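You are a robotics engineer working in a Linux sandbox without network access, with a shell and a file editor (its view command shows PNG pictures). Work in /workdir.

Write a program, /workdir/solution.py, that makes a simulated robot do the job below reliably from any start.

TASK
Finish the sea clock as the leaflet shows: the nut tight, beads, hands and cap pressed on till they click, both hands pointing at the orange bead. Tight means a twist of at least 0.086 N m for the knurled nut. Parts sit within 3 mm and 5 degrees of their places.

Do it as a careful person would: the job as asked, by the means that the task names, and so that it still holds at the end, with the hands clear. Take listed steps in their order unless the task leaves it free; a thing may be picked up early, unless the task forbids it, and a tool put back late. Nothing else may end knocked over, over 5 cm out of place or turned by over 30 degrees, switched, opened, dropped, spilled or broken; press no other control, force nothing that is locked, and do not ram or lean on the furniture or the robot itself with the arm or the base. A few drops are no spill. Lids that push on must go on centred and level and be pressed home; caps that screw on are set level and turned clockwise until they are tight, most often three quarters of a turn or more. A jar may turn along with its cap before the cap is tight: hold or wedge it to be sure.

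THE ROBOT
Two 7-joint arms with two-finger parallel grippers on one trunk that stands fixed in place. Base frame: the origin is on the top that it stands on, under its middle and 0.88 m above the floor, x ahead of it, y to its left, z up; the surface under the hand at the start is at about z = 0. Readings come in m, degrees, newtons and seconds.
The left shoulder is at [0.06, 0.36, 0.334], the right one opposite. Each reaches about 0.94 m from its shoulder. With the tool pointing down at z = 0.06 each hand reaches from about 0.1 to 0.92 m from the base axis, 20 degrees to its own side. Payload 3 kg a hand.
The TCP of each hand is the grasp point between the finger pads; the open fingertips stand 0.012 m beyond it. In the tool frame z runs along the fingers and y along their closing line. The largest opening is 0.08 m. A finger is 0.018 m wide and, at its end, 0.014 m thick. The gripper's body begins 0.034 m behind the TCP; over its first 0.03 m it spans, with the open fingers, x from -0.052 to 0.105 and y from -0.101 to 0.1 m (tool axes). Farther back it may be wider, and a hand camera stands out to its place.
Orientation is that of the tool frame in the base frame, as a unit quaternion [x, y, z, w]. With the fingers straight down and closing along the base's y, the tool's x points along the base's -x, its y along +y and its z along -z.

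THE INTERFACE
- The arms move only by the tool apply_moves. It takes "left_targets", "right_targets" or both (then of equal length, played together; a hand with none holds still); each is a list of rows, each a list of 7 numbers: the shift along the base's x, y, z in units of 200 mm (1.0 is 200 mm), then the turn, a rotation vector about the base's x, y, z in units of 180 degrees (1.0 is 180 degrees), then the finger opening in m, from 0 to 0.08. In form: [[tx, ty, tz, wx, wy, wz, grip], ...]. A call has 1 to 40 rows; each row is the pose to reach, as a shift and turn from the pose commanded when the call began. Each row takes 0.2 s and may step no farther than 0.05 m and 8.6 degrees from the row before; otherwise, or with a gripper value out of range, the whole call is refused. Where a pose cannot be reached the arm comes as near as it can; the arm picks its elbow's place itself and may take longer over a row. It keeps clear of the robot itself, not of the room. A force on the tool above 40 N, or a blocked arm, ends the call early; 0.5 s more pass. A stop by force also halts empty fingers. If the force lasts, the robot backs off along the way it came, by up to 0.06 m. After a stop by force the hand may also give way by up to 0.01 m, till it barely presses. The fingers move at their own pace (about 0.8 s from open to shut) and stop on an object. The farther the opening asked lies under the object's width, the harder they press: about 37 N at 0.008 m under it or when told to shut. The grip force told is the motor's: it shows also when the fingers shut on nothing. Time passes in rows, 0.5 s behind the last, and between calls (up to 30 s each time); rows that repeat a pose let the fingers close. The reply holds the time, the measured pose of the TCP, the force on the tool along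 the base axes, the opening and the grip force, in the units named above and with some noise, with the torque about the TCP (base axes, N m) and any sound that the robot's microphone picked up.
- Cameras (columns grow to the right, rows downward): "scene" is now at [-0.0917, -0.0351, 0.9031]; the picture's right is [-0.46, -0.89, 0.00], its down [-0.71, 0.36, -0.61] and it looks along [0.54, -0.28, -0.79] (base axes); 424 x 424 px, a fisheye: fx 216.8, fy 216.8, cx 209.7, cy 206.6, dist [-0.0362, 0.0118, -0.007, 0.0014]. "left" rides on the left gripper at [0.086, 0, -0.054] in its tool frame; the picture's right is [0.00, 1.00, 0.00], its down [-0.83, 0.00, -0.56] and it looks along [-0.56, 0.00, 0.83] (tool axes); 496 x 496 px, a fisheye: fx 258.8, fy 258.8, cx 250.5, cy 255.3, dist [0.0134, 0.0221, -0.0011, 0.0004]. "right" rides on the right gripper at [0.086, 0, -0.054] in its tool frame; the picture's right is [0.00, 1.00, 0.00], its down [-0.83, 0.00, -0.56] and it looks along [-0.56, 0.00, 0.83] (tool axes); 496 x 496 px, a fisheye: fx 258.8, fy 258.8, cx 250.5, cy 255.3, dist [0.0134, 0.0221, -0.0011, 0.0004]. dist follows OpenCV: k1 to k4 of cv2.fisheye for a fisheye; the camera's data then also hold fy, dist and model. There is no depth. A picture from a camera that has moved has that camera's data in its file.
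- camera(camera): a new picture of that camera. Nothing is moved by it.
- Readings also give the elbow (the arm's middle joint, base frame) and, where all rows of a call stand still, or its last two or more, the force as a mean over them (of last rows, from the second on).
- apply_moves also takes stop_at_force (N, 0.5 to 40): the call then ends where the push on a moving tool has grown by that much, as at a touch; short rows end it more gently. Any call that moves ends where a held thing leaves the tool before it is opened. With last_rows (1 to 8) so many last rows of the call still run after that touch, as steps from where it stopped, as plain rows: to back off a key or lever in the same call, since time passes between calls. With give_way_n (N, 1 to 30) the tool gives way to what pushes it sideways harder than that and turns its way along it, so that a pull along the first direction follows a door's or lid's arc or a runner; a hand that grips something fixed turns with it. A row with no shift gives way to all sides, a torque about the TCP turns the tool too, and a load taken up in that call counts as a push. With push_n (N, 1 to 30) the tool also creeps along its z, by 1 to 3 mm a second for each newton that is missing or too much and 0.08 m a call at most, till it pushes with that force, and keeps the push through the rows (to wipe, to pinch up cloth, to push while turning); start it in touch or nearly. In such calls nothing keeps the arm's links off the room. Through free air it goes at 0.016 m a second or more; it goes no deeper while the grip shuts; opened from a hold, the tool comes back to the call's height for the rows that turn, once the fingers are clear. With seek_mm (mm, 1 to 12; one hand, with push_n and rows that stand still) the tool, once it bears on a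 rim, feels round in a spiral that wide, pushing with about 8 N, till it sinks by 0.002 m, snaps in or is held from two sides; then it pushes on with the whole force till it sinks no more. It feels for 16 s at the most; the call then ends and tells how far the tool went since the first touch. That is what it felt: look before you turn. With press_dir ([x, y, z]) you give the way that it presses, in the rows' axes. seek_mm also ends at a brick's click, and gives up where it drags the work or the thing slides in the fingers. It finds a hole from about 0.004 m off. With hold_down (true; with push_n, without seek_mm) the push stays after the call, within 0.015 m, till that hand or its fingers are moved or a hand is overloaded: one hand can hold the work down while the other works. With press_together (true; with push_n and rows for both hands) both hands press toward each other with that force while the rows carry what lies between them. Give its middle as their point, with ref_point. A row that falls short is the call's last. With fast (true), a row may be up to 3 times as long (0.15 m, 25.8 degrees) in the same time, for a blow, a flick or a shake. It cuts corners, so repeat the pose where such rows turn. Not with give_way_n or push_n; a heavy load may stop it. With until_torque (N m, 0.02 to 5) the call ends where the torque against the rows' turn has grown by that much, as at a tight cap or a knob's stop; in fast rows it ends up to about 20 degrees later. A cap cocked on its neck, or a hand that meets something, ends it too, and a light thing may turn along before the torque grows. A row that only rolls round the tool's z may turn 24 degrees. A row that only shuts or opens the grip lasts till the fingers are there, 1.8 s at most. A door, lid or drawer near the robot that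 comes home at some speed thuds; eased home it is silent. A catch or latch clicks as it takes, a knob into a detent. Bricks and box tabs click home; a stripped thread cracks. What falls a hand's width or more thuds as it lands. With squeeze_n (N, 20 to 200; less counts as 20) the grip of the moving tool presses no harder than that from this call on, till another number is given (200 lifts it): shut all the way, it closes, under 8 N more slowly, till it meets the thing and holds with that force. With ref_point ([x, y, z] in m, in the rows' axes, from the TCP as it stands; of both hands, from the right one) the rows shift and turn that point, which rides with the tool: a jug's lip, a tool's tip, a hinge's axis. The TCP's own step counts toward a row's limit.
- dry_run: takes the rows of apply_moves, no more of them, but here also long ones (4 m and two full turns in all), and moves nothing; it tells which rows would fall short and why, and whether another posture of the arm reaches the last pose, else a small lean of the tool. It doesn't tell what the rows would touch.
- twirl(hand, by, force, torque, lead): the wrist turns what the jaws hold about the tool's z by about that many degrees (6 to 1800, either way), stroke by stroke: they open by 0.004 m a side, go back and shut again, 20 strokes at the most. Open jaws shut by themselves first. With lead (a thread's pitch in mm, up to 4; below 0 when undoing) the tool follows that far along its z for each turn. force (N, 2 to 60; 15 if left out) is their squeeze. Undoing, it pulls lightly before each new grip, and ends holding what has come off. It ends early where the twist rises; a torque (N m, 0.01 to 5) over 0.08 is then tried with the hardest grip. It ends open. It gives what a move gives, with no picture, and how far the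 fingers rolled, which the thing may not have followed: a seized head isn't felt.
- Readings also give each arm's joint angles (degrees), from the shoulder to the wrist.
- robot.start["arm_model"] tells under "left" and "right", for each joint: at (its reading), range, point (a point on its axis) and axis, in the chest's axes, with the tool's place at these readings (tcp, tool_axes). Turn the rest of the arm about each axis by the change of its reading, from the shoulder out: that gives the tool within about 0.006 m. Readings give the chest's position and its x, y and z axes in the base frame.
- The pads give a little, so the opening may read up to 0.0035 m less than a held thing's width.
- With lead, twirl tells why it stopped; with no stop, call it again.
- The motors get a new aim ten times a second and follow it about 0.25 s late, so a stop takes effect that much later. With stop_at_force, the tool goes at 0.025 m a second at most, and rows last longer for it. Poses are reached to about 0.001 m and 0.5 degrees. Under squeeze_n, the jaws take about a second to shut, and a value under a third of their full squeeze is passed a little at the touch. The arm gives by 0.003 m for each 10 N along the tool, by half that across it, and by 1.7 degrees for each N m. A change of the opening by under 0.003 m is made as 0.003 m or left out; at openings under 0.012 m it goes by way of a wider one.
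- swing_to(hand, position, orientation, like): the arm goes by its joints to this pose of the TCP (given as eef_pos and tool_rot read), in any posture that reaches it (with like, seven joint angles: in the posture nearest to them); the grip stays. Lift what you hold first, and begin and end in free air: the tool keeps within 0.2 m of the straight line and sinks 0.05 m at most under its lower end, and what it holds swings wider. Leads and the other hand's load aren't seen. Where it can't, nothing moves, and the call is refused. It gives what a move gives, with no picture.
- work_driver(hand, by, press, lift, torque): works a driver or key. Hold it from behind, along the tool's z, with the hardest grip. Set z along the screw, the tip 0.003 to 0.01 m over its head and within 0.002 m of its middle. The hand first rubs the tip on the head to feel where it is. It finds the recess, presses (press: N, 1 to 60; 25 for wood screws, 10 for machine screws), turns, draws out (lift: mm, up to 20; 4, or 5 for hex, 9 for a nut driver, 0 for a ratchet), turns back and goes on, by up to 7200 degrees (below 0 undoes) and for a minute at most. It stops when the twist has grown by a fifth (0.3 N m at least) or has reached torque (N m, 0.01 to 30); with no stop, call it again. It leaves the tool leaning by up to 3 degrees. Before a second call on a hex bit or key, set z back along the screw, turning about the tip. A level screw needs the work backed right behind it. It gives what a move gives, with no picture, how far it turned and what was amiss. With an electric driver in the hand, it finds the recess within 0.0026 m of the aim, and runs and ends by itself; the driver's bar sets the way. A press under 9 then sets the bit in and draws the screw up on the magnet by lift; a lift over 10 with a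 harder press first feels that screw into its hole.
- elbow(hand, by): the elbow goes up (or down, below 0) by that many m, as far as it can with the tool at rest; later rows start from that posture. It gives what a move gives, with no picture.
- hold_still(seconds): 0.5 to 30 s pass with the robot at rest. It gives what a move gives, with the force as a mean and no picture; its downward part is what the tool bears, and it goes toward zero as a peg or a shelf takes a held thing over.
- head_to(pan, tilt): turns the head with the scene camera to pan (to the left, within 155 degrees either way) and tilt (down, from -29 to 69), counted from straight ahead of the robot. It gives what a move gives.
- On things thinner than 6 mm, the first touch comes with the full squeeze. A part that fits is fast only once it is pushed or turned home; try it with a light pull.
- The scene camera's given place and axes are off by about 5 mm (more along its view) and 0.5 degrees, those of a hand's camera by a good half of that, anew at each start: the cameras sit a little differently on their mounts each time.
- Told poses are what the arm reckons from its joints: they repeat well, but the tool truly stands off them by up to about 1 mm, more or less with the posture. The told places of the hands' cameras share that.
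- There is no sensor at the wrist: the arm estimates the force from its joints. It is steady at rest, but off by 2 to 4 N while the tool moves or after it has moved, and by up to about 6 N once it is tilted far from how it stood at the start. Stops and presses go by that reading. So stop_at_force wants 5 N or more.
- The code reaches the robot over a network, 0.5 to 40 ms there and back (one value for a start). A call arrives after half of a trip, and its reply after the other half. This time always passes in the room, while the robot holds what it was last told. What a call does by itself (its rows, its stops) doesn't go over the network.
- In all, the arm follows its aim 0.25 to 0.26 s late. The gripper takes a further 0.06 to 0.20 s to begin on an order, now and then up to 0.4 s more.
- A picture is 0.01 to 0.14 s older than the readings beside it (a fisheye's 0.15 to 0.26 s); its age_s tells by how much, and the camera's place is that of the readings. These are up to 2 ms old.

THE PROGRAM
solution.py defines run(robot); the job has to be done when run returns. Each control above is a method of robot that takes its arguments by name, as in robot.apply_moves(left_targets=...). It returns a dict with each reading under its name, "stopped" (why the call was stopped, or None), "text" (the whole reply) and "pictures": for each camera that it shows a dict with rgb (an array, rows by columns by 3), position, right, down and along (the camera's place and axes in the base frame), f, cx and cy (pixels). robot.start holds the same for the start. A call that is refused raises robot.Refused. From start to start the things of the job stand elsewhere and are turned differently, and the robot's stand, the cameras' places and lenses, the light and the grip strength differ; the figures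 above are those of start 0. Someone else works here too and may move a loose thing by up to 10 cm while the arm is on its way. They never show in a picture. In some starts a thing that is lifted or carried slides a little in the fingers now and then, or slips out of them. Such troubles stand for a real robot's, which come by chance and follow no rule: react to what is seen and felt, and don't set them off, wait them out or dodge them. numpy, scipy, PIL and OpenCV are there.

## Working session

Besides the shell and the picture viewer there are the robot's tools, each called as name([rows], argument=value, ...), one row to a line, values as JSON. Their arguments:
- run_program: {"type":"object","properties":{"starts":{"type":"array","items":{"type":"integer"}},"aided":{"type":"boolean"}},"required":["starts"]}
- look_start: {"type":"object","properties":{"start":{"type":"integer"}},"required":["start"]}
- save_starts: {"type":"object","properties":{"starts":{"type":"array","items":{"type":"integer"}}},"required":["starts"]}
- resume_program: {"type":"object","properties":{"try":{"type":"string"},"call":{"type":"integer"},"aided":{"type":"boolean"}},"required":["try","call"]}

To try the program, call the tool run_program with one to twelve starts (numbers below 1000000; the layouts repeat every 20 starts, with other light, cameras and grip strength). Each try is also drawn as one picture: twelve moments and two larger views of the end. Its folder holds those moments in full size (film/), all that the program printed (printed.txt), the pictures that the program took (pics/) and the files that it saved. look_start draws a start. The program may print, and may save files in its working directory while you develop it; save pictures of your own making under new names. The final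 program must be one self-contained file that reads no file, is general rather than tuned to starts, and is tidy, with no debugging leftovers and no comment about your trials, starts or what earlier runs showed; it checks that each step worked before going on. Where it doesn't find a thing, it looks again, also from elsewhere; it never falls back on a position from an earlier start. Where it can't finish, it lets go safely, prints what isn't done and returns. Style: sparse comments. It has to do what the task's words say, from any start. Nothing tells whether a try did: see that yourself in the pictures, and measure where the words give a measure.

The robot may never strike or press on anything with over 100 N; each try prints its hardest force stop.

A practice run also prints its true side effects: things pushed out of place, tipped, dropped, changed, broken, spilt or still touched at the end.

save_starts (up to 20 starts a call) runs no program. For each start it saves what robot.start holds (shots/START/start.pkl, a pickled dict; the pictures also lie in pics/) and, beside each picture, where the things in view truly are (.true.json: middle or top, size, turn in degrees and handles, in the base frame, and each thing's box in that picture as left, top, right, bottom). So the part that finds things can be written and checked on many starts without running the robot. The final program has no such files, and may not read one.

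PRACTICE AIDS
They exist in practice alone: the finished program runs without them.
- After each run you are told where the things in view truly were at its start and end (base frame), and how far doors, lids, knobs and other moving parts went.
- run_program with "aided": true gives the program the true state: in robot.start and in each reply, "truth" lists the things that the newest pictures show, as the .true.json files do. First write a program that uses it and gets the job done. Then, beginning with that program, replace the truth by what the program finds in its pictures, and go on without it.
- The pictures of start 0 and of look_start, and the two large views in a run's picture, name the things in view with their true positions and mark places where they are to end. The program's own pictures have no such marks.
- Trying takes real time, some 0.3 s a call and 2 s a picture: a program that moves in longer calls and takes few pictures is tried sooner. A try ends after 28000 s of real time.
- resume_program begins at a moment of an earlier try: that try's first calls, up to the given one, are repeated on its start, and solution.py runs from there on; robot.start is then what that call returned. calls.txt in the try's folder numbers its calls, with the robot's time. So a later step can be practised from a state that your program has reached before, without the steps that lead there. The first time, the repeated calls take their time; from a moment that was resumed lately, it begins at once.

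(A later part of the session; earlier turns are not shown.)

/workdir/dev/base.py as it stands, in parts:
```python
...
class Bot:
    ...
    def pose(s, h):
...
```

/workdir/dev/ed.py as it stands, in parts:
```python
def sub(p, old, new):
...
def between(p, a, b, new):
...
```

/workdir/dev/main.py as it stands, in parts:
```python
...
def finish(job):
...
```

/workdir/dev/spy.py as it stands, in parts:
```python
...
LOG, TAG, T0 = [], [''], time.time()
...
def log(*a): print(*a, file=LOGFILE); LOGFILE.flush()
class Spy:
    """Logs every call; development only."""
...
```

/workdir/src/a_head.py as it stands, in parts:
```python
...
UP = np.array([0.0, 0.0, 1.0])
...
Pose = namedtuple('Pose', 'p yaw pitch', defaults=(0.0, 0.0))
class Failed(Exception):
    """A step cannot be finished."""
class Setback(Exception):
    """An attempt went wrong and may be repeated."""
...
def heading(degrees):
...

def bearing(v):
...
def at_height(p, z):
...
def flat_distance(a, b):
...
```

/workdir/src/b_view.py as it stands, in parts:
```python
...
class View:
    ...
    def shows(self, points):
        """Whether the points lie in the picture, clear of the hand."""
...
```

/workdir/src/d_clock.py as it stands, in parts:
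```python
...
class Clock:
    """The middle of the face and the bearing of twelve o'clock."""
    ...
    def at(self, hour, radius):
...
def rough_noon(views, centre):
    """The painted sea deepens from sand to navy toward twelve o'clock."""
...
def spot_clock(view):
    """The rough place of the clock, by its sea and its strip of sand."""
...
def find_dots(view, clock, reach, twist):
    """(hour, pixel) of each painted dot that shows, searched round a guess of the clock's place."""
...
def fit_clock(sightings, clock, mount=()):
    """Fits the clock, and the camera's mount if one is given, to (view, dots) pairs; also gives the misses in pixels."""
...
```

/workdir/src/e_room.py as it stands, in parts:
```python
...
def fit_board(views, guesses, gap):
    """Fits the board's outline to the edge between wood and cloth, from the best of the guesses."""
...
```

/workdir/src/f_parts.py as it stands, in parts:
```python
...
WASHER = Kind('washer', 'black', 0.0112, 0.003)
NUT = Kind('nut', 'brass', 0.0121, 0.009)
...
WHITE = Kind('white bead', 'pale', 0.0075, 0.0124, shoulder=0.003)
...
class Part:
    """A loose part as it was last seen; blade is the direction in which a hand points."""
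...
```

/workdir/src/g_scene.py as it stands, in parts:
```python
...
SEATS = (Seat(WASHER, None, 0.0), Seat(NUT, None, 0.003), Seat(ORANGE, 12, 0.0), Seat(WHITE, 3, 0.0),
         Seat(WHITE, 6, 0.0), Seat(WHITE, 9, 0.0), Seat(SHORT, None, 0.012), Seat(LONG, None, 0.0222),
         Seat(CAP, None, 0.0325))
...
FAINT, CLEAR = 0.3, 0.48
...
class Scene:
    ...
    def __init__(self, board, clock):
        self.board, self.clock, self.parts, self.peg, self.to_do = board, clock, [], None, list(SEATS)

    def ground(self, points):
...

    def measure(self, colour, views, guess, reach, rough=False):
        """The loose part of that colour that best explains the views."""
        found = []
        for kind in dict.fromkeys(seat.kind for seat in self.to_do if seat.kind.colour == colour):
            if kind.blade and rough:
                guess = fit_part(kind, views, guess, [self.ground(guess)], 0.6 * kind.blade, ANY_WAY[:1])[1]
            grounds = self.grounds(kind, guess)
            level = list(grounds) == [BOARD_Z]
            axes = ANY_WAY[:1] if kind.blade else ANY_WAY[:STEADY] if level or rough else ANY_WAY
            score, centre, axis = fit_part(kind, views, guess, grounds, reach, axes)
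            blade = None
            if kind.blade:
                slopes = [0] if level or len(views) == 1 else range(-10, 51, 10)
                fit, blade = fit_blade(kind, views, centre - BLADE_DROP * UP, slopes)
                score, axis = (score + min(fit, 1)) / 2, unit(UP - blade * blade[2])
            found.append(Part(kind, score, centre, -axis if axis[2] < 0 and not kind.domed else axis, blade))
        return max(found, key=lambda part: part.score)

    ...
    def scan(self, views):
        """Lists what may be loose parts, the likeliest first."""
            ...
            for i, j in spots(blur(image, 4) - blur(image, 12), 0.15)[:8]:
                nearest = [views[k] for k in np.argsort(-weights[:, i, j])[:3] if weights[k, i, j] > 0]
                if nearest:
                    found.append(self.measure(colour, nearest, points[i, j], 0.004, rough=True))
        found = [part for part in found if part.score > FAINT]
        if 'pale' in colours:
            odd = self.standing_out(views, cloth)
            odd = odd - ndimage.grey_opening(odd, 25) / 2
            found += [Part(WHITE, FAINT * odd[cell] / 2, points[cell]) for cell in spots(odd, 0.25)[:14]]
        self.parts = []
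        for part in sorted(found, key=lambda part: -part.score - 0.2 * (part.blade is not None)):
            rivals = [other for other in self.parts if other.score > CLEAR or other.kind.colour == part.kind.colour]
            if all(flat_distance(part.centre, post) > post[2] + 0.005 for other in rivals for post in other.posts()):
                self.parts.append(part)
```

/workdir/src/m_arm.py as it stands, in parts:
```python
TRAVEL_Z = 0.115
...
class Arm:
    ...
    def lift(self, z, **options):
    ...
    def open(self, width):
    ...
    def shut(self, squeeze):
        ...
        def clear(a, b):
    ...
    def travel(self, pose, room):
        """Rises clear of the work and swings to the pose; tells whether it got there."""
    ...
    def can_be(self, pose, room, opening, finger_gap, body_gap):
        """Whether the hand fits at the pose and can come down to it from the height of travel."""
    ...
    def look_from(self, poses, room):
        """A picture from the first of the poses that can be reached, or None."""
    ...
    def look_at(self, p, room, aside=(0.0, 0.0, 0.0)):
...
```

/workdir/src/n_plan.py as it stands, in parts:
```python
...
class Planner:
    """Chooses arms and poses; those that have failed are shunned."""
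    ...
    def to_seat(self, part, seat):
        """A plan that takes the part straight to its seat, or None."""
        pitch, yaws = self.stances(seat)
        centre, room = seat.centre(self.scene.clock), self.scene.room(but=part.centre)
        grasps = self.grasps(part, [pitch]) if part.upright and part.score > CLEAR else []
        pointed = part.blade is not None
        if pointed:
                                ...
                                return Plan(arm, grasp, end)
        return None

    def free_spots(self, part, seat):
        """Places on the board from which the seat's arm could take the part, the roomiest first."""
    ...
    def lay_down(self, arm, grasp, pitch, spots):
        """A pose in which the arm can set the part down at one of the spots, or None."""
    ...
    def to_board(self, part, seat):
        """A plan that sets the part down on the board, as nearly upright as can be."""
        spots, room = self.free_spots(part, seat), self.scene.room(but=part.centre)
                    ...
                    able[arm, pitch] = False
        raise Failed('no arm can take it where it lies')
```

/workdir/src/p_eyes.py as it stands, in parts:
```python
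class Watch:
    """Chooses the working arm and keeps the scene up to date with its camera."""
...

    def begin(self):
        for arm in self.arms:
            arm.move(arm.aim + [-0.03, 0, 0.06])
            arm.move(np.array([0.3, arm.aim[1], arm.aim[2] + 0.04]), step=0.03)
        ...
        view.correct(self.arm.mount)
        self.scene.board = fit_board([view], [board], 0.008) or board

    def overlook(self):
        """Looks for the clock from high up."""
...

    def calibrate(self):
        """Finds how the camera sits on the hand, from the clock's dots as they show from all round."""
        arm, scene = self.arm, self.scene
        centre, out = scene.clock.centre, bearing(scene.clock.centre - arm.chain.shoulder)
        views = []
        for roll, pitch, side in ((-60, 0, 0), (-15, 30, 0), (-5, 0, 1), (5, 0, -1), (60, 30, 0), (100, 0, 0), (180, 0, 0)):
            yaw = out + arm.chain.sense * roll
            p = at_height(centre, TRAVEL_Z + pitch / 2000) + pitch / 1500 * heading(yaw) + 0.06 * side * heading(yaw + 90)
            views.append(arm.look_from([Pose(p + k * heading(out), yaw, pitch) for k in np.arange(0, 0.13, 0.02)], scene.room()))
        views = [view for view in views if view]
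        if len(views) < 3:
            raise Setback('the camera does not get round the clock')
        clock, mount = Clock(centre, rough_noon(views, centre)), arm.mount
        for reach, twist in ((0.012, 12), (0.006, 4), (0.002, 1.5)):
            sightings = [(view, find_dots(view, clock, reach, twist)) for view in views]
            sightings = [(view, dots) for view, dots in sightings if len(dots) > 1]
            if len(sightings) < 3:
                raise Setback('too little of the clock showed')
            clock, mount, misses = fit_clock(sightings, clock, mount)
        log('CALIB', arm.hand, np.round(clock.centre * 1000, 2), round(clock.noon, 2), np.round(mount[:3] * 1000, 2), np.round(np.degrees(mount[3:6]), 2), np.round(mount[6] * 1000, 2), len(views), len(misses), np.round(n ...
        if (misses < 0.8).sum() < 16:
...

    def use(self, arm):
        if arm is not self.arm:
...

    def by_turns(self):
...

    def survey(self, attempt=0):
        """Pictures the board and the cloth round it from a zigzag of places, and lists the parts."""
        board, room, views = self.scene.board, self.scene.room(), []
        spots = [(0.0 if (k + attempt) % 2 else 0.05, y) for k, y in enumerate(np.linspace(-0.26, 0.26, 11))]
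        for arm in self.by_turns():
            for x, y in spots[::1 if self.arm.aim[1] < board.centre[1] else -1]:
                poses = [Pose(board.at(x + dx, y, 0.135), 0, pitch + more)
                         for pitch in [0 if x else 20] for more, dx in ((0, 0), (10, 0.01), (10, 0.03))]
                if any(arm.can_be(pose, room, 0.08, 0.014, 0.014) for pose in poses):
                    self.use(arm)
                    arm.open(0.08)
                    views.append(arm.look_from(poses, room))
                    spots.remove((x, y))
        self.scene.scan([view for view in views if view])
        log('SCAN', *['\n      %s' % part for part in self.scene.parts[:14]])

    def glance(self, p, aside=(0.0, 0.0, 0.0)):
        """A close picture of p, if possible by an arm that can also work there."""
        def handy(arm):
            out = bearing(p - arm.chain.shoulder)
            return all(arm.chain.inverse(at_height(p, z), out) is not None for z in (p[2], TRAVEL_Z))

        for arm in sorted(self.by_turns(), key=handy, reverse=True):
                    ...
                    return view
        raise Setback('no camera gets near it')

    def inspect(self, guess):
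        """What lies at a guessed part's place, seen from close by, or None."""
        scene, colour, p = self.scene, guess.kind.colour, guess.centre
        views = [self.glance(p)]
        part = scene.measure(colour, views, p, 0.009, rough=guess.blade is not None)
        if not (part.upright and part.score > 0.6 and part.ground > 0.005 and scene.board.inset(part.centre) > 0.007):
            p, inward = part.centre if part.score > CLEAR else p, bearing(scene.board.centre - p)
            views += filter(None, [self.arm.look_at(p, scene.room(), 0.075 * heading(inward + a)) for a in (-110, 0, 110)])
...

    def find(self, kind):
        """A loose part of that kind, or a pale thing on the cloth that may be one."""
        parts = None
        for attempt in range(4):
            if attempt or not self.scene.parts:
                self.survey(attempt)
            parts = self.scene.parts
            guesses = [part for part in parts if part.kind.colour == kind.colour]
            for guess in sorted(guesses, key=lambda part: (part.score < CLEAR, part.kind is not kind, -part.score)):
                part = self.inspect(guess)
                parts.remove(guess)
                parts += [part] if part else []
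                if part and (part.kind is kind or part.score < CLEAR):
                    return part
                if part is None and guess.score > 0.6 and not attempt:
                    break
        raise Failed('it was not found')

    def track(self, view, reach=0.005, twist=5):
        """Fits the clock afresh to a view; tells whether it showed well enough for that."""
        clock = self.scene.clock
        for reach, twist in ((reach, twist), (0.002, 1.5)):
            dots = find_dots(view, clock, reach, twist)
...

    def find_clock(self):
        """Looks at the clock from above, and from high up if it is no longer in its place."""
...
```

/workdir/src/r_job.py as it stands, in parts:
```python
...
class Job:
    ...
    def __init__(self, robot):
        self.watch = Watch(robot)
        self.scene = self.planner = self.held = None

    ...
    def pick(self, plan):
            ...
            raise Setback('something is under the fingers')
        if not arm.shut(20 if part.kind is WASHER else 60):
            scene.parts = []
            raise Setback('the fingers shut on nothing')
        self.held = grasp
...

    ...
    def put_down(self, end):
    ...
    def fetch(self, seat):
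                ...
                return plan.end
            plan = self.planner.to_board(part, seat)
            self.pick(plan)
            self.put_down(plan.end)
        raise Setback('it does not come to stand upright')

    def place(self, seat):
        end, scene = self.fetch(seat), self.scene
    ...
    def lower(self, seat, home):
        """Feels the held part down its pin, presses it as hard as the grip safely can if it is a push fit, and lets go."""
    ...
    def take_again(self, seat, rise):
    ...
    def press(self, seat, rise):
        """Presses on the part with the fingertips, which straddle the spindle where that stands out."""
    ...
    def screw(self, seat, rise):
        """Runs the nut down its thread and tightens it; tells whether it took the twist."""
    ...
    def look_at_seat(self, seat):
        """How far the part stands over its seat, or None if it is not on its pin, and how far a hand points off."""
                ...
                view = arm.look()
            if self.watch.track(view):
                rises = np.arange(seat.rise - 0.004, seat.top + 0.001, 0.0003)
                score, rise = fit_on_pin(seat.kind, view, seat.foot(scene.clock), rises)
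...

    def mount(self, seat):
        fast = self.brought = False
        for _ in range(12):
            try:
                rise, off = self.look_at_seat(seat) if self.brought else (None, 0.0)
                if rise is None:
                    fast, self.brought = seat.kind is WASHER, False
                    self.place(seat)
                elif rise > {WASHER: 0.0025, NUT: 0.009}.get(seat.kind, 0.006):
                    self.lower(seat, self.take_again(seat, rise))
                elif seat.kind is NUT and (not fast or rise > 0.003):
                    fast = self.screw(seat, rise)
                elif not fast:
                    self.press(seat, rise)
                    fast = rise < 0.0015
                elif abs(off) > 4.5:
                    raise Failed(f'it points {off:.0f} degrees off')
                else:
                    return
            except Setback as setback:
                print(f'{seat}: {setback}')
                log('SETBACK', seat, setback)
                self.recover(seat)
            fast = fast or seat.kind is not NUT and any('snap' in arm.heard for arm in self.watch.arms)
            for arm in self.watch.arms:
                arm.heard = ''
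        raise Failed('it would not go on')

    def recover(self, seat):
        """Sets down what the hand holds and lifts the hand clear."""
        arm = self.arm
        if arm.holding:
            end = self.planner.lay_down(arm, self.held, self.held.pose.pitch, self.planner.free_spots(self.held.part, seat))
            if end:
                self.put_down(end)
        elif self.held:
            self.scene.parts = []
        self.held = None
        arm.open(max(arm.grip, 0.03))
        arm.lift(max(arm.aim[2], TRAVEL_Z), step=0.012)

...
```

```bash
cd /workdir && python - <<'E'
import sys; sys.path.insert(0,'dev')
from ed import *
# scene: remember places that were found empty
sub('src/g_scene.py',"""        self.board, self.clock, self.parts, self.peg, self.to_do = board, clock, [], None, list(SEATS)
""","""        self.board, self.clock, self.to_do = board, clock, list(SEATS)
        self.parts, self.mirages, self.peg = [], [], None
""")
sub('src/g_scene.py',"""            found += [Part(WHITE, FAINT * odd[cell] / 2, points[cell]) for cell in spots(odd, 0.25)[:14]]
""","""            cells = [cell for cell in spots(odd, 0.25) if all(flat_distance(points[cell], p) > 0.006 for p in self.mirages)]
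            found += [Part(WHITE, FAINT * odd[cell] / 2, points[cell]) for cell in cells[:8]]
""")
between('src/p_eyes.py','    def survey(','    def glance(','''    def survey(self, attempt=0):
        """Pictures the board from a zigzag of places, later also the cloth at its ends, and lists the parts."""
        if self.scene.surveyed:
            self.find_clock()
        board, room, views = self.scene.board, self.scene.room(), []
        spots = [(0.0 if (k + attempt) % 2 else 0.05, y) for k, y in enumerate(np.linspace(-0.26, 0.26, 11))]
        for arm in self.by_turns():
            for x, y in spots[::1 if self.arm.aim[1] < board.centre[1] else -1]:
                poses = [Pose(board.at(x + dx, y, 0.135), 0, pitch + more)
                         for pitch in [0 if x else 20] for more, dx in ((0, 0), (10, 0.01), (10, 0.03))]
                if any(arm.can_be(pose, room, 0.08, 0.014, 0.014) for pose in poses):
                    self.use(arm)
                    arm.open(0.08)
                    views.append(arm.look_from(poses, room))
                    spots.remove((x, y))
        for y, x in product((-0.33, 0.33), (-0.15, -0.08, -0.01, 0.06)) if attempt else ():
            views.append(self.glance(board.at(x, y)))
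        self.scene.scan([view for view in views if view])
        log('SCAN', *['\\n      %s' % part for part in self.scene.parts[:14]])

''')
sub('src/p_eyes.py',"""        if self.scene.surveyed:
            self.find_clock()
""","""        self.find_clock()
""")
sub('src/p_eyes.py',"""        raise Setback('no camera gets near it')
""","""        return None
""")
sub('src/p_eyes.py',"""A close picture of p, if possible by an arm that can also work there.""","""A close picture of p, if possible by an arm that can also work there, or None.""")
sub('src/p_eyes.py',"""        views = [self.glance(p)]
""","""        views = [self.glance(p)]
        if views[0] is None:
            return None
""")
between('src/p_eyes.py','    def find(','    def track(','''    def find(self, kind):
        """A loose part of that kind, or a pale thing on the cloth that may be one."""
        scene = self.scene
        for attempt in range(4):
            if attempt or not scene.parts:
                self.survey(attempt)
            guesses = [part for part in scene.parts if part.kind.colour == kind.colour]
            for guess in sorted(guesses, key=lambda part: (part.score < CLEAR, part.kind is not kind, -part.score)):
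                part = self.inspect(guess)
                scene.parts.remove(guess)
                if part:
                    scene.parts.append(part)
                    if part.kind is kind or part.score < CLEAR:
                        return part
                elif guess.score > 0.6 and not attempt:
                    break
                elif attempt < 2:
                    scene.mirages.append(guess.centre)
        scene.mirages = []
        raise Setback('it was not found')

''')
sub('src/r_job.py',"            if self.watch.track(view):\n                rises","            if view and self.watch.track(view):\n                rises")
sub('src/n_plan.py',"""        raise Failed('no arm can take it where it lies')
""","""        return None
""")
sub('src/n_plan.py',"as nearly upright as can be.","as nearly upright as can be, or None.")
sub('src/r_job.py',"""            plan = self.planner.to_board(part, seat)
            self.pick(plan)
""","""            plan = self.planner.to_board(part, seat)
            if plan is None:
                self.scene.pass_over(part)
                raise Setback('no arm can take it where it lies')
            self.pick(plan)
""")
sub('src/g_scene.py',"    def measure(self","""    def pass_over(self, part):
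        \"\"\"Puts a part last among its kind, or forgets it if it is doubtful.\"\"\"
        if part.score > CLEAR:
            part.score = CLEAR + 0.001
        else:
            self.parts.remove(part)
            self.mirages.append(part.centre)

    def measure(self""")
sub('src/r_job.py',"""        if not arm.shut(20 if part.kind is WASHER else 60):
            scene.parts = []
""","""        if not arm.shut(20 if part.kind is WASHER else 60):
            scene.pass_over(part)
""")
between('src/r_job.py','    def mount(self',None,'''    def mount(self, seat):
        fast = upset = self.brought = False
        for _ in range(14):
            try:
                if upset:
                    upset = self.recover(seat)
                rise, off = self.look_at_seat(seat) if self.brought else (None, 0.0)
                if rise is None:
                    fast, self.brought = seat.kind is WASHER, False
                    self.place(seat)
                elif rise > {WASHER: 0.0025, NUT: 0.009}.get(seat.kind, 0.006):
                    self.lower(seat, self.take_again(seat, rise))
                elif seat.kind is NUT and (not fast or rise > 0.003):
                    fast = self.screw(seat, rise)
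                elif not fast:
                    self.press(seat, rise)
                    fast = rise < 0.0015
                elif abs(off) > 4.5:
                    raise Failed(f'it points {off:.0f} degrees off')
                else:
                    return
            except (Setback, self.refusal) as setback:
                print(f'{seat}: {setback}')
                log('SETBACK', seat, setback)
                upset = True
            fast = fast or seat.kind is not NUT and any('snap' in arm.heard for arm in self.watch.arms)
            for arm in self.watch.arms:
                arm.heard = ''
        raise Failed('it would not go on')

    def recover(self, seat):
        """Sets down what the hand holds and lifts the hand clear."""
        arm = self.arm
        if arm.holding:
            end = self.planner.lay_down(arm, self.held, self.held.pose.pitch, self.planner.free_spots(self.held.part, seat))
            if end:
                self.put_down(end)
        elif self.held:
            self.scene.parts = []
        self.held = None
        arm.open(max(arm.grip, 0.03))
        arm.lift(max(arm.aim[2], TRAVEL_Z), step=0.012)

    def run(self):
        self.scene = self.watch.begin()
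        self.planner = Planner(self.watch)
        while self.scene.to_do:
            log('=========', self.scene.to_do[0])
            self.mount(self.scene.to_do[0])
            self.scene.to_do.pop(0)

    def withdraw(self):
        if self.scene:
            if self.scene.to_do:
                self.recover(self.scene.to_do[0])
            self.arm.travel(self.arm.rest, self.scene.room())


def run(robot):
    job = Job(robot)
    for step in (job.run, job.withdraw):
        try:
            step()
        except (Failed, Setback, robot.Refused) as trouble:
            print('Stopped:', trouble)
    to_do = job.scene.to_do if job.scene else SEATS
    print('Not done: ' + ', '.join(map(str, to_do)) if to_do else 'The clock is finished.')
''')
sub('src/r_job.py',"        self.watch = Watch(robot)\n","        self.watch, self.refusal = Watch(robot), robot.Refused\n")
sub('src/p_eyes.py',"""    def begin(self):
        for arm""","""    def begin(self):
        \"\"\"Finds the clock and the board.\"\"\"
        for arm""")
sub('src/p_eyes.py',"""        self.scene.board = fit_board([view], [board], 0.008) or board
""","""        self.scene.board = fit_board([view], [board], 0.008) or board
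        return self.scene
""")
between('src/p_eyes.py','    def calibrate(','    def use(','''    def calibrate(self):
        """Finds how the camera sits on the hand, from the clock's dots as they show from all round."""
        arm, scene = self.arm, self.scene
        arm.open(0.08)
        for _ in range(3):
            centre, out = scene.clock.centre, bearing(scene.clock.centre - arm.chain.shoulder)
            views = []
            for roll, pitch, side in ((-60, 0, 0), (-15, 30, 0), (-5, 0, 1), (5, 0, -1), (60, 30, 0), (100, 0, 0), (180, 0, 0)):
                yaw = out + arm.chain.sense * roll
                p = at_height(centre, TRAVEL_Z + pitch / 2000) + pitch / 1500 * heading(yaw) + 0.06 * side * heading(yaw + 90)
                poses = [Pose(p + k * heading(out), yaw, pitch) for k in np.arange(0, 0.13, 0.02)]
                views += filter(None, [arm.look_from(poses, scene.room())])
            fit = fit_mount(views, centre, arm.mount)
            if fit:
                scene.clock, arm.mount, arm.calibrated = *fit, True
                return
            self.search_clock()
        raise Failed('the clock does not show clearly')

''')
between('src/p_eyes.py','    def find_clock(',None,'''    def search_clock(self):
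        high = [Pose(np.array([0.3, np.clip(self.scene.clock.centre[1], -y, y), 0.3]), 0, 25) for y in (0.15, 0)]
        view = self.arm.look_from(high, self.scene.room())
        self.scene.clock = view and spot_clock(view) or self.scene.clock

    def find_clock(self):
        """Looks at the clock from above, and from high up if it is no longer in its place."""
        for aside in (0 * UP, 0.04 * heading(0), 0.04 * heading(120), 0.04 * heading(240)):
            view = self.arm.look_at(self.scene.clock.centre, self.scene.room(), aside)
            if view and self.track(view, 0.012, 12):
                return
            self.search_clock()
        raise Failed('the clock was lost from sight')
''')
open('src/d_clock.py','a').write('''

def fit_mount(views, centre, mount):
    """The clock and the camera's mount from views all round, or None if too little of the clock shows."""
    if len(views) < 3:
        return None
    clock = Clock(centre, rough_noon(views, centre))
    for reach, twist in ((0.012, 12), (0.006, 4), (0.002, 1.5)):
        sightings = [(view, find_dots(view, clock, reach, twist)) for view in views]
        sightings = [(view, dots) for view, dots in sightings if len(dots) > 1]
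        if len(sightings) < 3:
            return None
        clock, mount, misses = fit_clock(sightings, clock, mount)
    log('CALIB', np.round(clock.centre * 1000, 2), round(clock.noon, 2), np.round(mount[:3] * 1000, 2), np.round(np.degrees(mount[3:6]), 2), np.round(mount[6] * 1000, 2), len(views), len(misses), np.round(np.median(misses), 2))
    return (clock, mount) if (misses < 0.8).sum() >= max(16, 0.7 * len(misses)) else None
''')
open('dev/main.py','w').write('''_run, _Job, JOBS = run, Job, []
def Job(robot):
    JOBS.append(_Job(robot)); return JOBS[0]
def run(robot):
    try:
        _run(Spy(robot))
    finally:
        finish(JOBS[0]); log('END', time.process_time(), time.time() - T0)
''')
E
grep -h CALIB runs/03[0-3]*/log.txt | cut -c1-150; ./build.sh
```

```text
CALIB right [248.77  -3.06  36.43] -2.54 [-1.36  0.85  1.02] [-0.21  0.01  0.31] 6 41 0.22
CALIB left [248.36  -3.9   35.76] -1.61 [-1.2  -0.85 -0.43] [-0.05  0.16 -0.55] 6 41 0.18
CALIB right [248.78  -3.08  35.3 ] -2.34 [-1.07  1.11  1.11] [-0.02 -0.08  0.09] -0.85 7 49 0.29
CALIB left [248.34  -3.98  35.3 ] -2.29 [-0.12 -0.17 -0.74] [ 0.08 -0.19  0.03] -0.57 7 50 0.23
CALIB right [289.31 -10.98  35.3 ] 0.03 [-1.22 -0.25  2.25] [-0.11 -0.21 -0.09] -0.19 7 51 0.23
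CALIB right [237.49   2.87  35.3 ] -6.7 [ 0.33  2.1  -1.71] [ 0.07  0.23 -0.35] -0.2 7 53 0.31
CALIB left [236.6    4.01  35.3 ] -6.8 [-1.    2.85  5.44] [-0.04  0.1   0.01] 0.07 7 50 0.29
CALIB right [270.84 -41.49  35.3 ] -88.68 [ 1.81  0.85 -0.93] [-0.05 -0.04 -0.21] 0.04 7 51 0.22
CALIB left [271.76 -42.22  35.3 ] -88.83 [ 0.72  0.74 -4.53] [-0.03  0.07  0.14] 0.3 7 54 0.35
```

run_program(starts=[0,1,2,3,4,6,8,10,11,12,15,19], aided=true)

```text
start 0: the program crashed; ended at 569 s after 280 calls; force stops 0; side effects: none; picture: runs/034_start0/film.png
truly, at the start (base frame, m): clock face middle [0.269, 0.004, 0.041], turned 94.0 degrees; washer middle [0.353, 0.125, 0.019], turned -90.0 degrees; knurled nut middle [0.297, 0.125, 0.014], turned -90.0 degrees; short hand middle [0.219, -0.153, 0.014], turned 10.0 degrees; long hand middle [0.278, -0.203, 0.014], turned -169.0 degrees; spindle cap middle [0.245, -0.267, 0.015], turned -25.0 degrees; orange hour bead middle [0.351, 0.289, 0.009], turned 3.0 degrees; white hour bead middle [0.361, 0.162, 0.015], turned 25.0 degrees; white hour bead middle [0.2, 0.234, 0.015], turned 41.0 degrees; white hour bead middle [0.213, 0.196, 0.015], turned 82.0 degrees; resin stirrer head middle [0.396, 0.45, 0.299], slid to 0.0 (shut 0.0, open 0.11); resin stirrer paddle middle [0.348, 0.45, 0.184], turned to 0.0 degrees (shut 0.0, open 360.0); sea clock leaflet middle [0.515, -0.078, 0.133], turned -91.0 degrees; paint shaker rubber cup middle [0.453, 0.23, 0.082], slid to -0.0 (shut 0.0, open 0.004); ink bottle middle [0.567, -0.252, 0.578], turned -100.0 degrees; ink bottle middle [0.569, -0.303, 0.578], turned -58.0 degrees
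truly, at the end (base frame, m): clock face middle [0.268, 0.003, 0.041], turned 94.0 degrees; washer middle [0.267, 0.003, 0.036], turned -113.0 degrees; knurled nut middle [0.268, 0.003, 0.042], turned -123.0 degrees; short hand middle [0.219, -0.153, 0.014], turned 10.0 degrees; long hand middle [0.278, -0.203, 0.014], turned -169.0 degrees; spindle cap middle [0.245, -0.267, 0.015], turned -25.0 degrees; orange hour bead middle [0.351, 0.289, 0.009], turned 4.0 degrees; white hour bead middle [0.361, 0.162, 0.015], turned 25.0 degrees; white hour bead middle [0.2, 0.234, 0.015], turned 41.0 degrees; white hour bead middle [0.213, 0.196, 0.015], turned 82.0 degrees; ink bottle middle [0.565, -0.397, 0.578], turned -108.0 degrees; ink bottle middle [0.568, -0.35, 0.578], turned -110.0 degrees; ink bottle middle [0.569, -0.303, 0.578], turned -58.0 degrees; ink bottle middle [0.567, -0.445, 0.578], turned -112.0 degrees; ink bottle middle [0.567, -0.252, 0.578], turned -100.0 degrees; ink bottle middle [0.567, -0.493, 0.578], turned -91.0 degrees
truly, parts that move: resin stirrer head slides from 0 (shut) to 110 (open) mm: 0 at the start, 0 to 0 on the way, 0 at the end; resin stirrer paddle turns from 0 (shut) to 360 (open) degrees: 0 at the start, 0 to 0 on the way, 0 at the end; paint shaker rubber cup slides from 0 (shut) to 4 (open) mm: -0 at the start, -0 to -0 on the way, -0 at the end; resin stirrer power switch turns from 0 (shut) to 40 (open) degrees: -0 at the start, -0 to -0 on the way, -0 at the end; resin bench first stack first drawer slides from 0 (shut) to 380 (open) mm: 0 at the start, 0 to 0 on the way, 0 at the end; ultraviolet lamp tray slides from 0 (shut) to 130 (open) mm: 0 at the start, 0 to 0 on the way, 0 at the end; ultraviolet lamp start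 button slides from 0 (shut) to 3 (open) mm: -0 at the start, -0 to -0 on the way, -0 at the end
nut: it slipped out of the fingers
orange bead at 12 o'clock: no arm can take it where it lies
orange bead at 12 o'clock: no arm can take it where it lies
orange bead at 12 o'clock: no arm can take it where it lies
orange bead at 12 o'clock: no arm can take it where it lies
orange bead at 12 o'clock: no arm can take it where it lies
orange bead at 12 o'clock: no arm can take it where it lies
orange bead at 12 o'clock: no arm can take it where it lies
orange bead at 12 o'clock: no arm can take it where it lies
orange bead at 12 o'clock: no arm can take it where it lies
orange bead at 12 o'clock: no arm can take it where it lies
orange bead at 12 o'clock: no arm can take it where it lies
orange bead at 12 o'clock: no arm can take it where it lies
orange bead at 12 o'clock: no arm can take it where it lies
orange bead at 12 o'clock: no arm can take it where it lies
Stopped: it would not go on
Not done: orange bead at 12 o'clock, white bead at 3 o'clock, white bead at 6 o'clock, white bead at 9 o'clock, short hand, long hand, cap
Traceback (most recent call last):
  File "solution.py", line 1535, in run
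    finish(JOBS[0]); log('END', time.process_time(), time.time() - T0)
    ^^^^^^
NameError: name 'finish' is not defined

start 1: the program crashed; ended at 601 s after 280 calls; force stops 0; side effects: none; picture: runs/034_start1/film.png
truly, at the start (base frame, m): clock face middle [0.271, -0.011, 0.041], turned 28.0 degrees; washer middle [0.353, 0.125, 0.019], turned -90.0 degrees; knurled nut middle [0.297, 0.125, 0.014], turned -90.0 degrees; short hand middle [0.177, -0.164, 0.014], turned 103.0 degrees; long hand middle [0.33, -0.234, 0.014], turned -78.0 degrees; spindle cap middle [0.267, -0.292, 0.015], turned 45.0 degrees; orange hour bead middle [0.297, 0.306, 0.006], turned 15.0 degrees; white hour bead middle [0.372, 0.192, 0.015], turned 66.0 degrees; white hour bead middle [0.21, 0.228, 0.015], turned 102.0 degrees; white hour bead middle [0.204, 0.181, 0.015], turned -165.0 degrees; resin stirrer head middle [0.396, 0.45, 0.299], slid to 0.0 (shut 0.0, open 0.11); resin stirrer plug middle [0.673, 0.35, 0.24], turned -90.0 degrees; sea clock leaflet middle [0.515, -0.077, 0.133], turned -88.0 degrees; resin stirrer paddle middle [0.348, 0.45, 0.184], turned to 0.0 degrees (shut 0.0, open 360.0); paint shaker plug middle [0.673, 0.15, 0.24], turned -90.0 degrees; paint shaker rubber cup middle [0.453, 0.23, 0.082], slid to -0.0 (shut 0.0, open 0.004)
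truly, at the end (base frame, m): clock face middle [0.269, -0.012, 0.041], turned 28.0 degrees; washer middle [0.269, -0.012, 0.036], turned -106.0 degrees; knurled nut middle [0.269, -0.012, 0.042], turned -134.0 degrees; short hand middle [0.178, -0.164, 0.014], turned 103.0 degrees; long hand middle [0.33, -0.234, 0.014], turned -78.0 degrees; orange hour bead middle [0.238, 0.046, 0.041], turned 5.0 degrees; white hour bead middle [0.372, 0.192, 0.015], turned 66.0 degrees; white hour bead middle [0.327, 0.019, 0.041], turned 100.0 degrees; white hour bead middle [0.3, -0.07, 0.041], turned 165.0 degrees; ink bottle middle [0.565, -0.397, 0.578], turned -108.0 degrees; ink bottle middle [0.568, -0.35, 0.578], turned -110.0 degrees; ink bottle middle [0.569, -0.303, 0.578], turned -58.0 degrees; ink bottle middle [0.567, -0.445, 0.578], turned -112.0 degrees; ink bottle middle [0.567, -0.252, 0.578], turned -100.0 degrees; ink bottle middle [0.567, -0.493, 0.578], turned -91.0 degrees; resin stirrer head middle [0.396, 0.45, 0.299], slid to 0.0 (shut 0.0, open 0.11)
truly, parts that move: resin stirrer head slides from 0 (shut) to 110 (open) mm: 0 at the start, 0 to 0 on the way, 0 at the end; resin stirrer paddle turns from 0 (shut) to 360 (open) degrees: 0 at the start, 0 to 0 on the way, 0 at the end; paint shaker rubber cup slides from 0 (shut) to 4 (open) mm: -0 at the start, -0 to -0 on the way, -0 at the end; resin bench first stack first drawer slides from 0 (shut) to 380 (open) mm: 0 at the start, 0 to 0 on the way, 0 at the end; resin stirrer power switch turns from 0 (shut) to 40 (open) degrees: -0 at the start, -0 to -0 on the way, -0 at the end; ultraviolet lamp tray slides from 0 (shut) to 130 (open) mm: 0 at the start, 0 to 0 on the way, 0 at the end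; ultraviolet lamp start button slides from 0 (shut) to 3 (open) mm: -0 at the start, -0 to -0 on the way, -0 at the end
white bead at 9 o'clock: no arm can take it where it lies
white bead at 9 o'clock: no arm can take it where it lies
white bead at 9 o'clock: no arm can take it where it lies
white bead at 9 o'clock: no arm can take it where it lies
white bead at 9 o'clock: no arm can take it where it lies
white bead at 9 o'clock: no arm can take it where it lies
white bead at 9 o'clock: no arm can take it where it lies
white bead at 9 o'clock: no arm can take it where it lies
white bead at 9 o'clock: no arm can take it where it lies
white bead at 9 o'clock: no arm can take it where it lies
white bead at 9 o'clock: no arm can take it where it lies
white bead at 9 o'clock: no arm can take it where it lies
white bead at 9 o'clock: no arm can take it where it lies
white bead at 9 o'clock: no arm can take it where it lies
Stopped: it would not go on
Not done: white bead at 9 o'clock, short hand, long hand, cap
Traceback (most recent call last):
  File "solution.py", line 1535, in run
    finish(JOBS[0]); log('END', time.process_time(), time.time() - T0)
    ^^^^^^
NameError: name 'finish' is not defined

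start 2: the program crashed; ended at 663 s after 341 calls; force stops 0; side effects: none; picture: runs/034_start2/film.png
truly, at the start (base frame, m): clock face middle [0.246, 0.01, 0.041], turned 5.0 degrees; washer middle [0.353, 0.125, 0.019], turned -90.0 degrees; knurled nut middle [0.297, 0.125, 0.014], turned -90.0 degrees; short hand middle [0.244, -0.147, 0.014], turned -13.0 degrees; long hand middle [0.328, -0.195, 0.014], turned -90.0 degrees; spindle cap middle [0.264, -0.297, 0.015], turned 116.0 degrees; orange hour bead middle [0.367, 0.29, 0.006], turned 178.0 degrees; white hour bead middle [0.359, 0.169, 0.015], turned 75.0 degrees; white hour bead middle [0.236, 0.216, 0.015], turned 95.0 degrees; white hour bead middle [0.201, 0.144, 0.015], turned 64.0 degrees; resin stirrer head middle [0.396, 0.45, 0.299], slid to 0.0 (shut 0.0, open 0.11); sea clock leaflet middle [0.51, -0.064, 0.133], turned -91.0 degrees; resin stirrer plug middle [0.673, 0.35, 0.24], turned -90.0 degrees; resin stirrer paddle middle [0.348, 0.45, 0.184], turned to 0.0 degrees (shut 0.0, open 360.0); paint shaker plug middle [0.673, 0.15, 0.24], turned -90.0 degrees; paint shaker rubber cup middle [0.453, 0.23, 0.082], slid to -0.0 (shut 0.0, open 0.004)
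truly, at the end (base frame, m): clock face middle [0.241, 0.011, 0.041], turned 9.0 degrees; knurled nut middle [0.241, 0.011, 0.042], turned -116.0 degrees; long hand middle [0.237, 0.042, 0.062], turned 9.0 degrees; spindle cap middle [0.264, -0.297, 0.015], turned 116.0 degrees; orange hour bead middle [0.231, 0.076, 0.041], turned -164.0 degrees; white hour bead middle [0.176, 0.0, 0.041], turned -117.0 degrees; white hour bead middle [0.307, 0.022, 0.041], turned 18.0 degrees; white hour bead middle [0.252, -0.054, 0.041], turned -24.0 degrees; ink bottle middle [0.565, -0.397, 0.578], turned -108.0 degrees; ink bottle middle [0.568, -0.35, 0.578], turned -110.0 degrees; ink bottle middle [0.569, -0.303, 0.578], turned -58.0 degrees; ink bottle middle [0.567, -0.445, 0.578], turned -112.0 degrees; ink bottle middle [0.567, -0.252, 0.578], turned -100.0 degrees; resin stirrer head middle [0.396, 0.45, 0.299], slid to 0.0 (shut 0.0, open 0.11); resin stirrer paddle middle [0.348, 0.45, 0.184], turned to 0.0 degrees (shut 0.0, open 360.0)
truly, parts that move: resin stirrer head slides from 0 (shut) to 110 (open) mm: 0 at the start, 0 to 0 on the way, 0 at the end; resin stirrer paddle turns from 0 (shut) to 360 (open) degrees: 0 at the start, 0 to 0 on the way, 0 at the end; paint shaker rubber cup slides from 0 (shut) to 4 (open) mm: -0 at the start, -0 to -0 on the way, -0 at the end; resin bench first stack first drawer slides from 0 (shut) to 380 (open) mm: 0 at the start, 0 to 0 on the way, 0 at the end; resin stirrer power switch turns from 0 (shut) to 40 (open) degrees: -0 at the start, -0 to -0 on the way, -0 at the end; ultraviolet lamp tray slides from 0 (shut) to 130 (open) mm: 0 at the start, 0 to 0 on the way, 0 at the end; ultraviolet lamp start button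 slides from 0 (shut) to 3 (open) mm: -0 at the start, -0 to -0 on the way, -0 at the end
cap: no arm can take it where it lies
cap: no arm can take it where it lies
  return _methods._mean(a, axis=axis, dtype=dtype,
  ret = ret.dtype.type(ret / rcount)
Stopped: the left arm cannot make way
Not done: cap
Traceback (most recent call last):
  File "solution.py", line 1535, in run
    finish(JOBS[0]); log('END', time.process_time(), time.time() - T0)
    ^^^^^^
NameError: name 'finish' is not defined

start 3: the program crashed; ended at 852 s after 510 calls; force stops 0; side effects: none; picture: runs/034_start3/film.png
truly, at the start (base frame, m): clock face middle [0.289, 0.04, 0.041], turned -90.0 degrees; washer middle [0.353, 0.175, 0.019], turned -90.0 degrees; knurled nut middle [0.272, 0.169, 0.014], turned -54.0 degrees; short hand middle [0.333, -0.086, 0.014], turned 25.0 degrees; long hand middle [0.336, -0.197, 0.014], turned -76.0 degrees; spindle cap middle [0.22, -0.239, 0.015], turned 86.0 degrees; orange hour bead middle [0.353, 0.295, 0.015], turned -90.0 degrees; white hour bead middle [0.368, 0.241, 0.015], turned 81.0 degrees; white hour bead middle [0.189, 0.286, 0.015], turned -103.0 degrees; white hour bead middle [0.218, 0.216, 0.015], turned 12.0 degrees; resin stirrer head middle [0.396, 0.5, 0.299], slid to 0.0 (shut 0.0, open 0.11); sea clock leaflet middle [0.527, -0.02, 0.133], turned -92.0 degrees; resin stirrer paddle middle [0.348, 0.5, 0.184], turned to 0.0 degrees (shut 0.0, open 360.0); resin stirrer plug middle [0.673, 0.4, 0.24], turned -90.0 degrees; paint shaker plug middle [0.673, 0.2, 0.24], turned -90.0 degrees; paint shaker rubber cup middle [0.453, 0.28, 0.082], slid to -0.0 (shut 0.0, open 0.004)
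truly, at the end (base frame, m): clock face middle [0.287, 0.036, 0.041], turned -89.0 degrees; knurled nut middle [0.287, 0.036, 0.042], turned -20.0 degrees; short hand middle [0.306, 0.036, 0.052], turned -90.0 degrees; long hand middle [0.318, 0.036, 0.062], turned -90.0 degrees; spindle cap middle [0.287, 0.036, 0.073], turned 80.0 degrees; orange hour bead middle [0.353, 0.037, 0.041], turned 147.0 degrees; white hour bead middle [0.288, -0.03, 0.041], turned 55.0 degrees; white hour bead middle [0.285, 0.102, 0.041], turned 167.0 degrees; white hour bead middle [0.221, 0.035, 0.041], turned 179.0 degrees; ink bottle middle [0.565, -0.347, 0.578], turned -108.0 degrees; ink bottle middle [0.567, -0.395, 0.578], turned -112.0 degrees; ink bottle middle [0.568, -0.3, 0.578], turned -110.0 degrees; ink bottle middle [0.567, -0.443, 0.578], turned -91.0 degrees; ink bottle middle [0.569, -0.253, 0.578], turned -58.0 degrees; ink bottle middle [0.567, -0.202, 0.578], turned -100.0 degrees; resin stirrer head middle [0.396, 0.5, 0.299], slid to 0.0 (shut 0.0, open 0.11)
truly, parts that move: resin stirrer head slides from 0 (shut) to 110 (open) mm: 0 at the start, 0 to 0 on the way, 0 at the end; resin stirrer paddle turns from 0 (shut) to 360 (open) degrees: 0 at the start, 0 to 0 on the way, 0 at the end; paint shaker rubber cup slides from 0 (shut) to 4 (open) mm: -0 at the start, -0 to -0 on the way, -0 at the end; resin stirrer power switch turns from 0 (shut) to 40 (open) degrees: -0 at the start, -0 to -0 on the way, -0 at the end; resin bench first stack first drawer slides from 0 (shut) to 380 (open) mm: 0 at the start, 0 to 0 on the way, 0 at the end; ultraviolet lamp tray slides from 0 (shut) to 130 (open) mm: 0 at the start, 0 to 0 on the way, 0 at the end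; ultraviolet lamp start button slides from 0 (shut) to 3 (open) mm: -0 at the start, -0 to -0 on the way, -0 at the end
white bead at 3 o'clock: it slipped out of the fingers
white bead at 9 o'clock: the arm does not get there
white bead at 9 o'clock: the arm does not get there
long hand: it slipped out of the fingers
The clock is finished.
Traceback (most recent call last):
  File "solution.py", line 1535, in run
    finish(JOBS[0]); log('END', time.process_time(), time.time() - T0)
    ^^^^^^
NameError: name 'finish' is not defined

start 4: the program crashed; ended at 1491 s after 867 calls; force stops 0; side effects: none; picture: runs/034_start4/film.png
truly, at the start (base frame, m): clock face middle [0.23, -0.007, 0.041], turned -21.0 degrees; washer middle [0.353, 0.125, 0.019], turned -90.0 degrees; knurled nut middle [0.276, 0.14, 0.014], turned -19.0 degrees; short hand middle [0.178, -0.172, 0.014], turned 49.0 degrees; long hand middle [0.228, -0.22, 0.014], turned 87.0 degrees; spindle cap middle [0.177, -0.304, 0.006], turned -74.0 degrees; orange hour bead middle [0.308, 0.289, 0.006], turned 107.0 degrees; white hour bead middle [0.333, 0.18, 0.015], turned 168.0 degrees; white hour bead middle [0.195, 0.275, 0.015], turned -167.0 degrees; white hour bead middle [0.202, 0.194, 0.015], turned 98.0 degrees; resin stirrer head middle [0.396, 0.45, 0.299], slid to 0.0 (shut 0.0, open 0.11); resin stirrer paddle middle [0.348, 0.45, 0.184], turned to 0.0 degrees (shut 0.0, open 360.0); resin stirrer plug middle [0.673, 0.35, 0.24], turned -90.0 degrees; paint shaker plug middle [0.673, 0.15, 0.24], turned -90.0 degrees; sea clock leaflet middle [0.53, -0.081, 0.133], turned -90.0 degrees; paint shaker rubber cup middle [0.453, 0.23, 0.082], slid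 to -0.0 (shut 0.0, open 0.004)
truly, at the end (base frame, m): clock face middle [0.231, -0.002, 0.041], turned -22.0 degrees; washer middle [0.231, -0.002, 0.036], turned -102.0 degrees; knurled nut middle [0.231, -0.002, 0.042], turned -31.0 degrees; short hand middle [0.238, 0.016, 0.052], turned -22.0 degrees; long hand middle [0.242, 0.027, 0.062], turned -21.0 degrees; spindle cap middle [0.177, -0.304, 0.006], turned -74.0 degrees; orange hour bead middle [0.255, 0.059, 0.041], turned 62.0 degrees; white hour bead middle [0.292, -0.026, 0.041], turned 100.0 degrees; white hour bead middle [0.169, 0.022, 0.041], turned 163.0 degrees; white hour bead middle [0.206, -0.063, 0.041], turned -11.0 degrees; ink bottle middle [0.565, -0.397, 0.578], turned -108.0 degrees; ink bottle middle [0.568, -0.35, 0.578], turned -110.0 degrees; ink bottle middle [0.569, -0.304, 0.578], turned -58.0 degrees; ink bottle middle [0.567, -0.445, 0.578], turned -112.0 degrees; ink bottle middle [0.567, -0.252, 0.578], turned -100.0 degrees; resin stirrer head middle [0.396, 0.45, 0.299], slid to 0.0 (shut 0.0, open 0.11)
truly, parts that move: resin stirrer head slides from 0 (shut) to 110 (open) mm: 0 at the start, 0 to 0 on the way, 0 at the end; resin stirrer paddle turns from 0 (shut) to 360 (open) degrees: 0 at the start, 0 to 0 on the way, 0 at the end; paint shaker rubber cup slides from 0 (shut) to 4 (open) mm: -0 at the start, -0 to -0 on the way, -0 at the end; resin stirrer power switch turns from 0 (shut) to 40 (open) degrees: -0 at the start, -0 to -0 on the way, -0 at the end; resin bench first stack first drawer slides from 0 (shut) to 380 (open) mm: 0 at the start, 0 to 0 on the way, 0 at the end; ultraviolet lamp tray slides from 0 (shut) to 130 (open) mm: 0 at the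 start, 0 to 0 on the way, 0 at the end; ultraviolet lamp start button slides from 0 (shut) to 3 (open) mm: -0 at the start, -0 to -0 on the way, -0 at the end
nut: it slipped out of the fingers
cap: no arm can take it where it lies
cap: the arm does not get there
cap: the arm does not get there
cap: the arm does not get there
cap: the arm does not get there
cap: the arm does not get there
cap: the arm does not get there
cap: no arm can take it where it lies
cap: the fingers shut on nothing
cap: the fingers shut on nothing
cap: the fingers shut on nothing
cap: no arm can take it where it lies
cap: the fingers shut on nothing
cap: the fingers shut on nothing
Stopped: it would not go on
Not done: cap
Traceback (most recent call last):
  File "solution.py", line 1535, in run
    finish(JOBS[0]); log('END', time.process_time(), time.time() - T0)
    ^^^^^^
NameError: name 'finish' is not defined

start 6: the program crashed; ended at 1262 s after 736 calls; force stops 0; side effects: none; picture: runs/034_start6/film.png
truly, at the start (base frame, m): clock face middle [0.217, -0.003, 0.041], turned -72.0 degrees; washer middle [0.353, 0.125, 0.019], turned -90.0 degrees; knurled nut middle [0.277, 0.143, 0.014], turned 123.0 degrees; short hand middle [0.323, -0.145, 0.014], turned -47.0 degrees; long hand middle [0.328, -0.195, 0.014], turned -90.0 degrees; spindle cap middle [0.173, -0.284, 0.006], turned -87.0 degrees; orange hour bead middle [0.353, 0.245, 0.015], turned -90.0 degrees; white hour bead middle [0.373, 0.167, 0.015], turned -109.0 degrees; white hour bead middle [0.227, 0.263, 0.015], turned -77.0 degrees; white hour bead middle [0.228, 0.167, 0.015], turned -33.0 degrees; resin stirrer head middle [0.396, 0.45, 0.299], slid to 0.0 (shut 0.0, open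 0.11); sea clock leaflet middle [0.514, -0.067, 0.133], turned -89.0 degrees; resin stirrer paddle middle [0.348, 0.45, 0.184], turned to 0.0 degrees (shut 0.0, open 360.0); paint shaker plug middle [0.673, 0.15, 0.24], turned -90.0 degrees; paint shaker rubber cup middle [0.453, 0.23, 0.082], slid to -0.0 (shut 0.0, open 0.004); resin stirrer plug middle [0.673, 0.35, 0.24], turned -90.0 degrees
truly, at the end (base frame, m): clock face middle [0.213, 0.003, 0.041], turned -73.0 degrees; washer middle [0.212, 0.003, 0.036], turned -120.0 degrees; knurled nut middle [0.213, 0.003, 0.042], turned 146.0 degrees; short hand middle [0.231, 0.009, 0.052], turned -72.0 degrees; long hand middle [0.242, 0.012, 0.062], turned -73.0 degrees; spindle cap middle [0.259, 0.009, 0.041], turned -35.0 degrees; orange hour bead middle [0.276, 0.022, 0.041], turned -175.0 degrees; white hour bead middle [0.193, 0.067, 0.041], turned 31.0 degrees; white hour bead middle [0.149, -0.016, 0.041], turned 99.0 degrees; white hour bead middle [0.232, -0.06, 0.041], turned -123.0 degrees; ink bottle middle [0.565, -0.397, 0.578], turned -108.0 degrees; ink bottle middle [0.568, -0.35, 0.578], turned -110.0 degrees; ink bottle middle [0.569, -0.303, 0.578], turned -58.0 degrees; ink bottle middle [0.567, -0.445, 0.578], turned -112.0 degrees; ink bottle middle [0.567, -0.252, 0.578], turned -100.0 degrees; ink bottle middle [0.567, -0.493, 0.578], turned -91.0 degrees
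truly, parts that move: resin stirrer head slides from 0 (shut) to 110 (open) mm: 0 at the start, 0 to 0 on the way, 0 at the end; resin stirrer paddle turns from 0 (shut) to 360 (open) degrees: 0 at the start, 0 to 0 on the way, 0 at the end; paint shaker rubber cup slides from 0 (shut) to 4 (open) mm: -0 at the start, -0 to -0 on the way, -0 at the end; resin stirrer power switch turns from 0 (shut) to 40 (open) degrees: -0 at the start, -0 to -0 on the way, -0 at the end; resin bench first stack first drawer slides from 0 (shut) to 380 (open) mm: 0 at the start, 0 to 0 on the way, 0 at the end; ultraviolet lamp tray slides from 0 (shut) to 130 (open) mm: 0 at the start, 0 to 0 on the way, 0 at the end; ultraviolet lamp start button slides from 0 (shut) to 3 (open) mm: -0 at the start, -0 to -0 on the way, -0 at the end
cap: no arm can take it where it lies
cap: the fingers shut on nothing
cap: no arm can take it where it lies
cap: no arm can take it where it lies
cap: no arm can take it where it lies
cap: no arm can take it where it lies
cap: no arm can take it where it lies
cap: no arm can take it where it lies
cap: no arm can take it where it lies
cap: no arm can take it where it lies
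cap: no arm can take it where it lies
cap: no arm can take it where it lies
Stopped: it would not go on
Not done: cap
Traceback (most recent call last):
  File "solution.py", line 1535, in run
    finish(JOBS[0]); log('END', time.process_time(), time.time() - T0)
    ^^^^^^
NameError: name 'finish' is not defined

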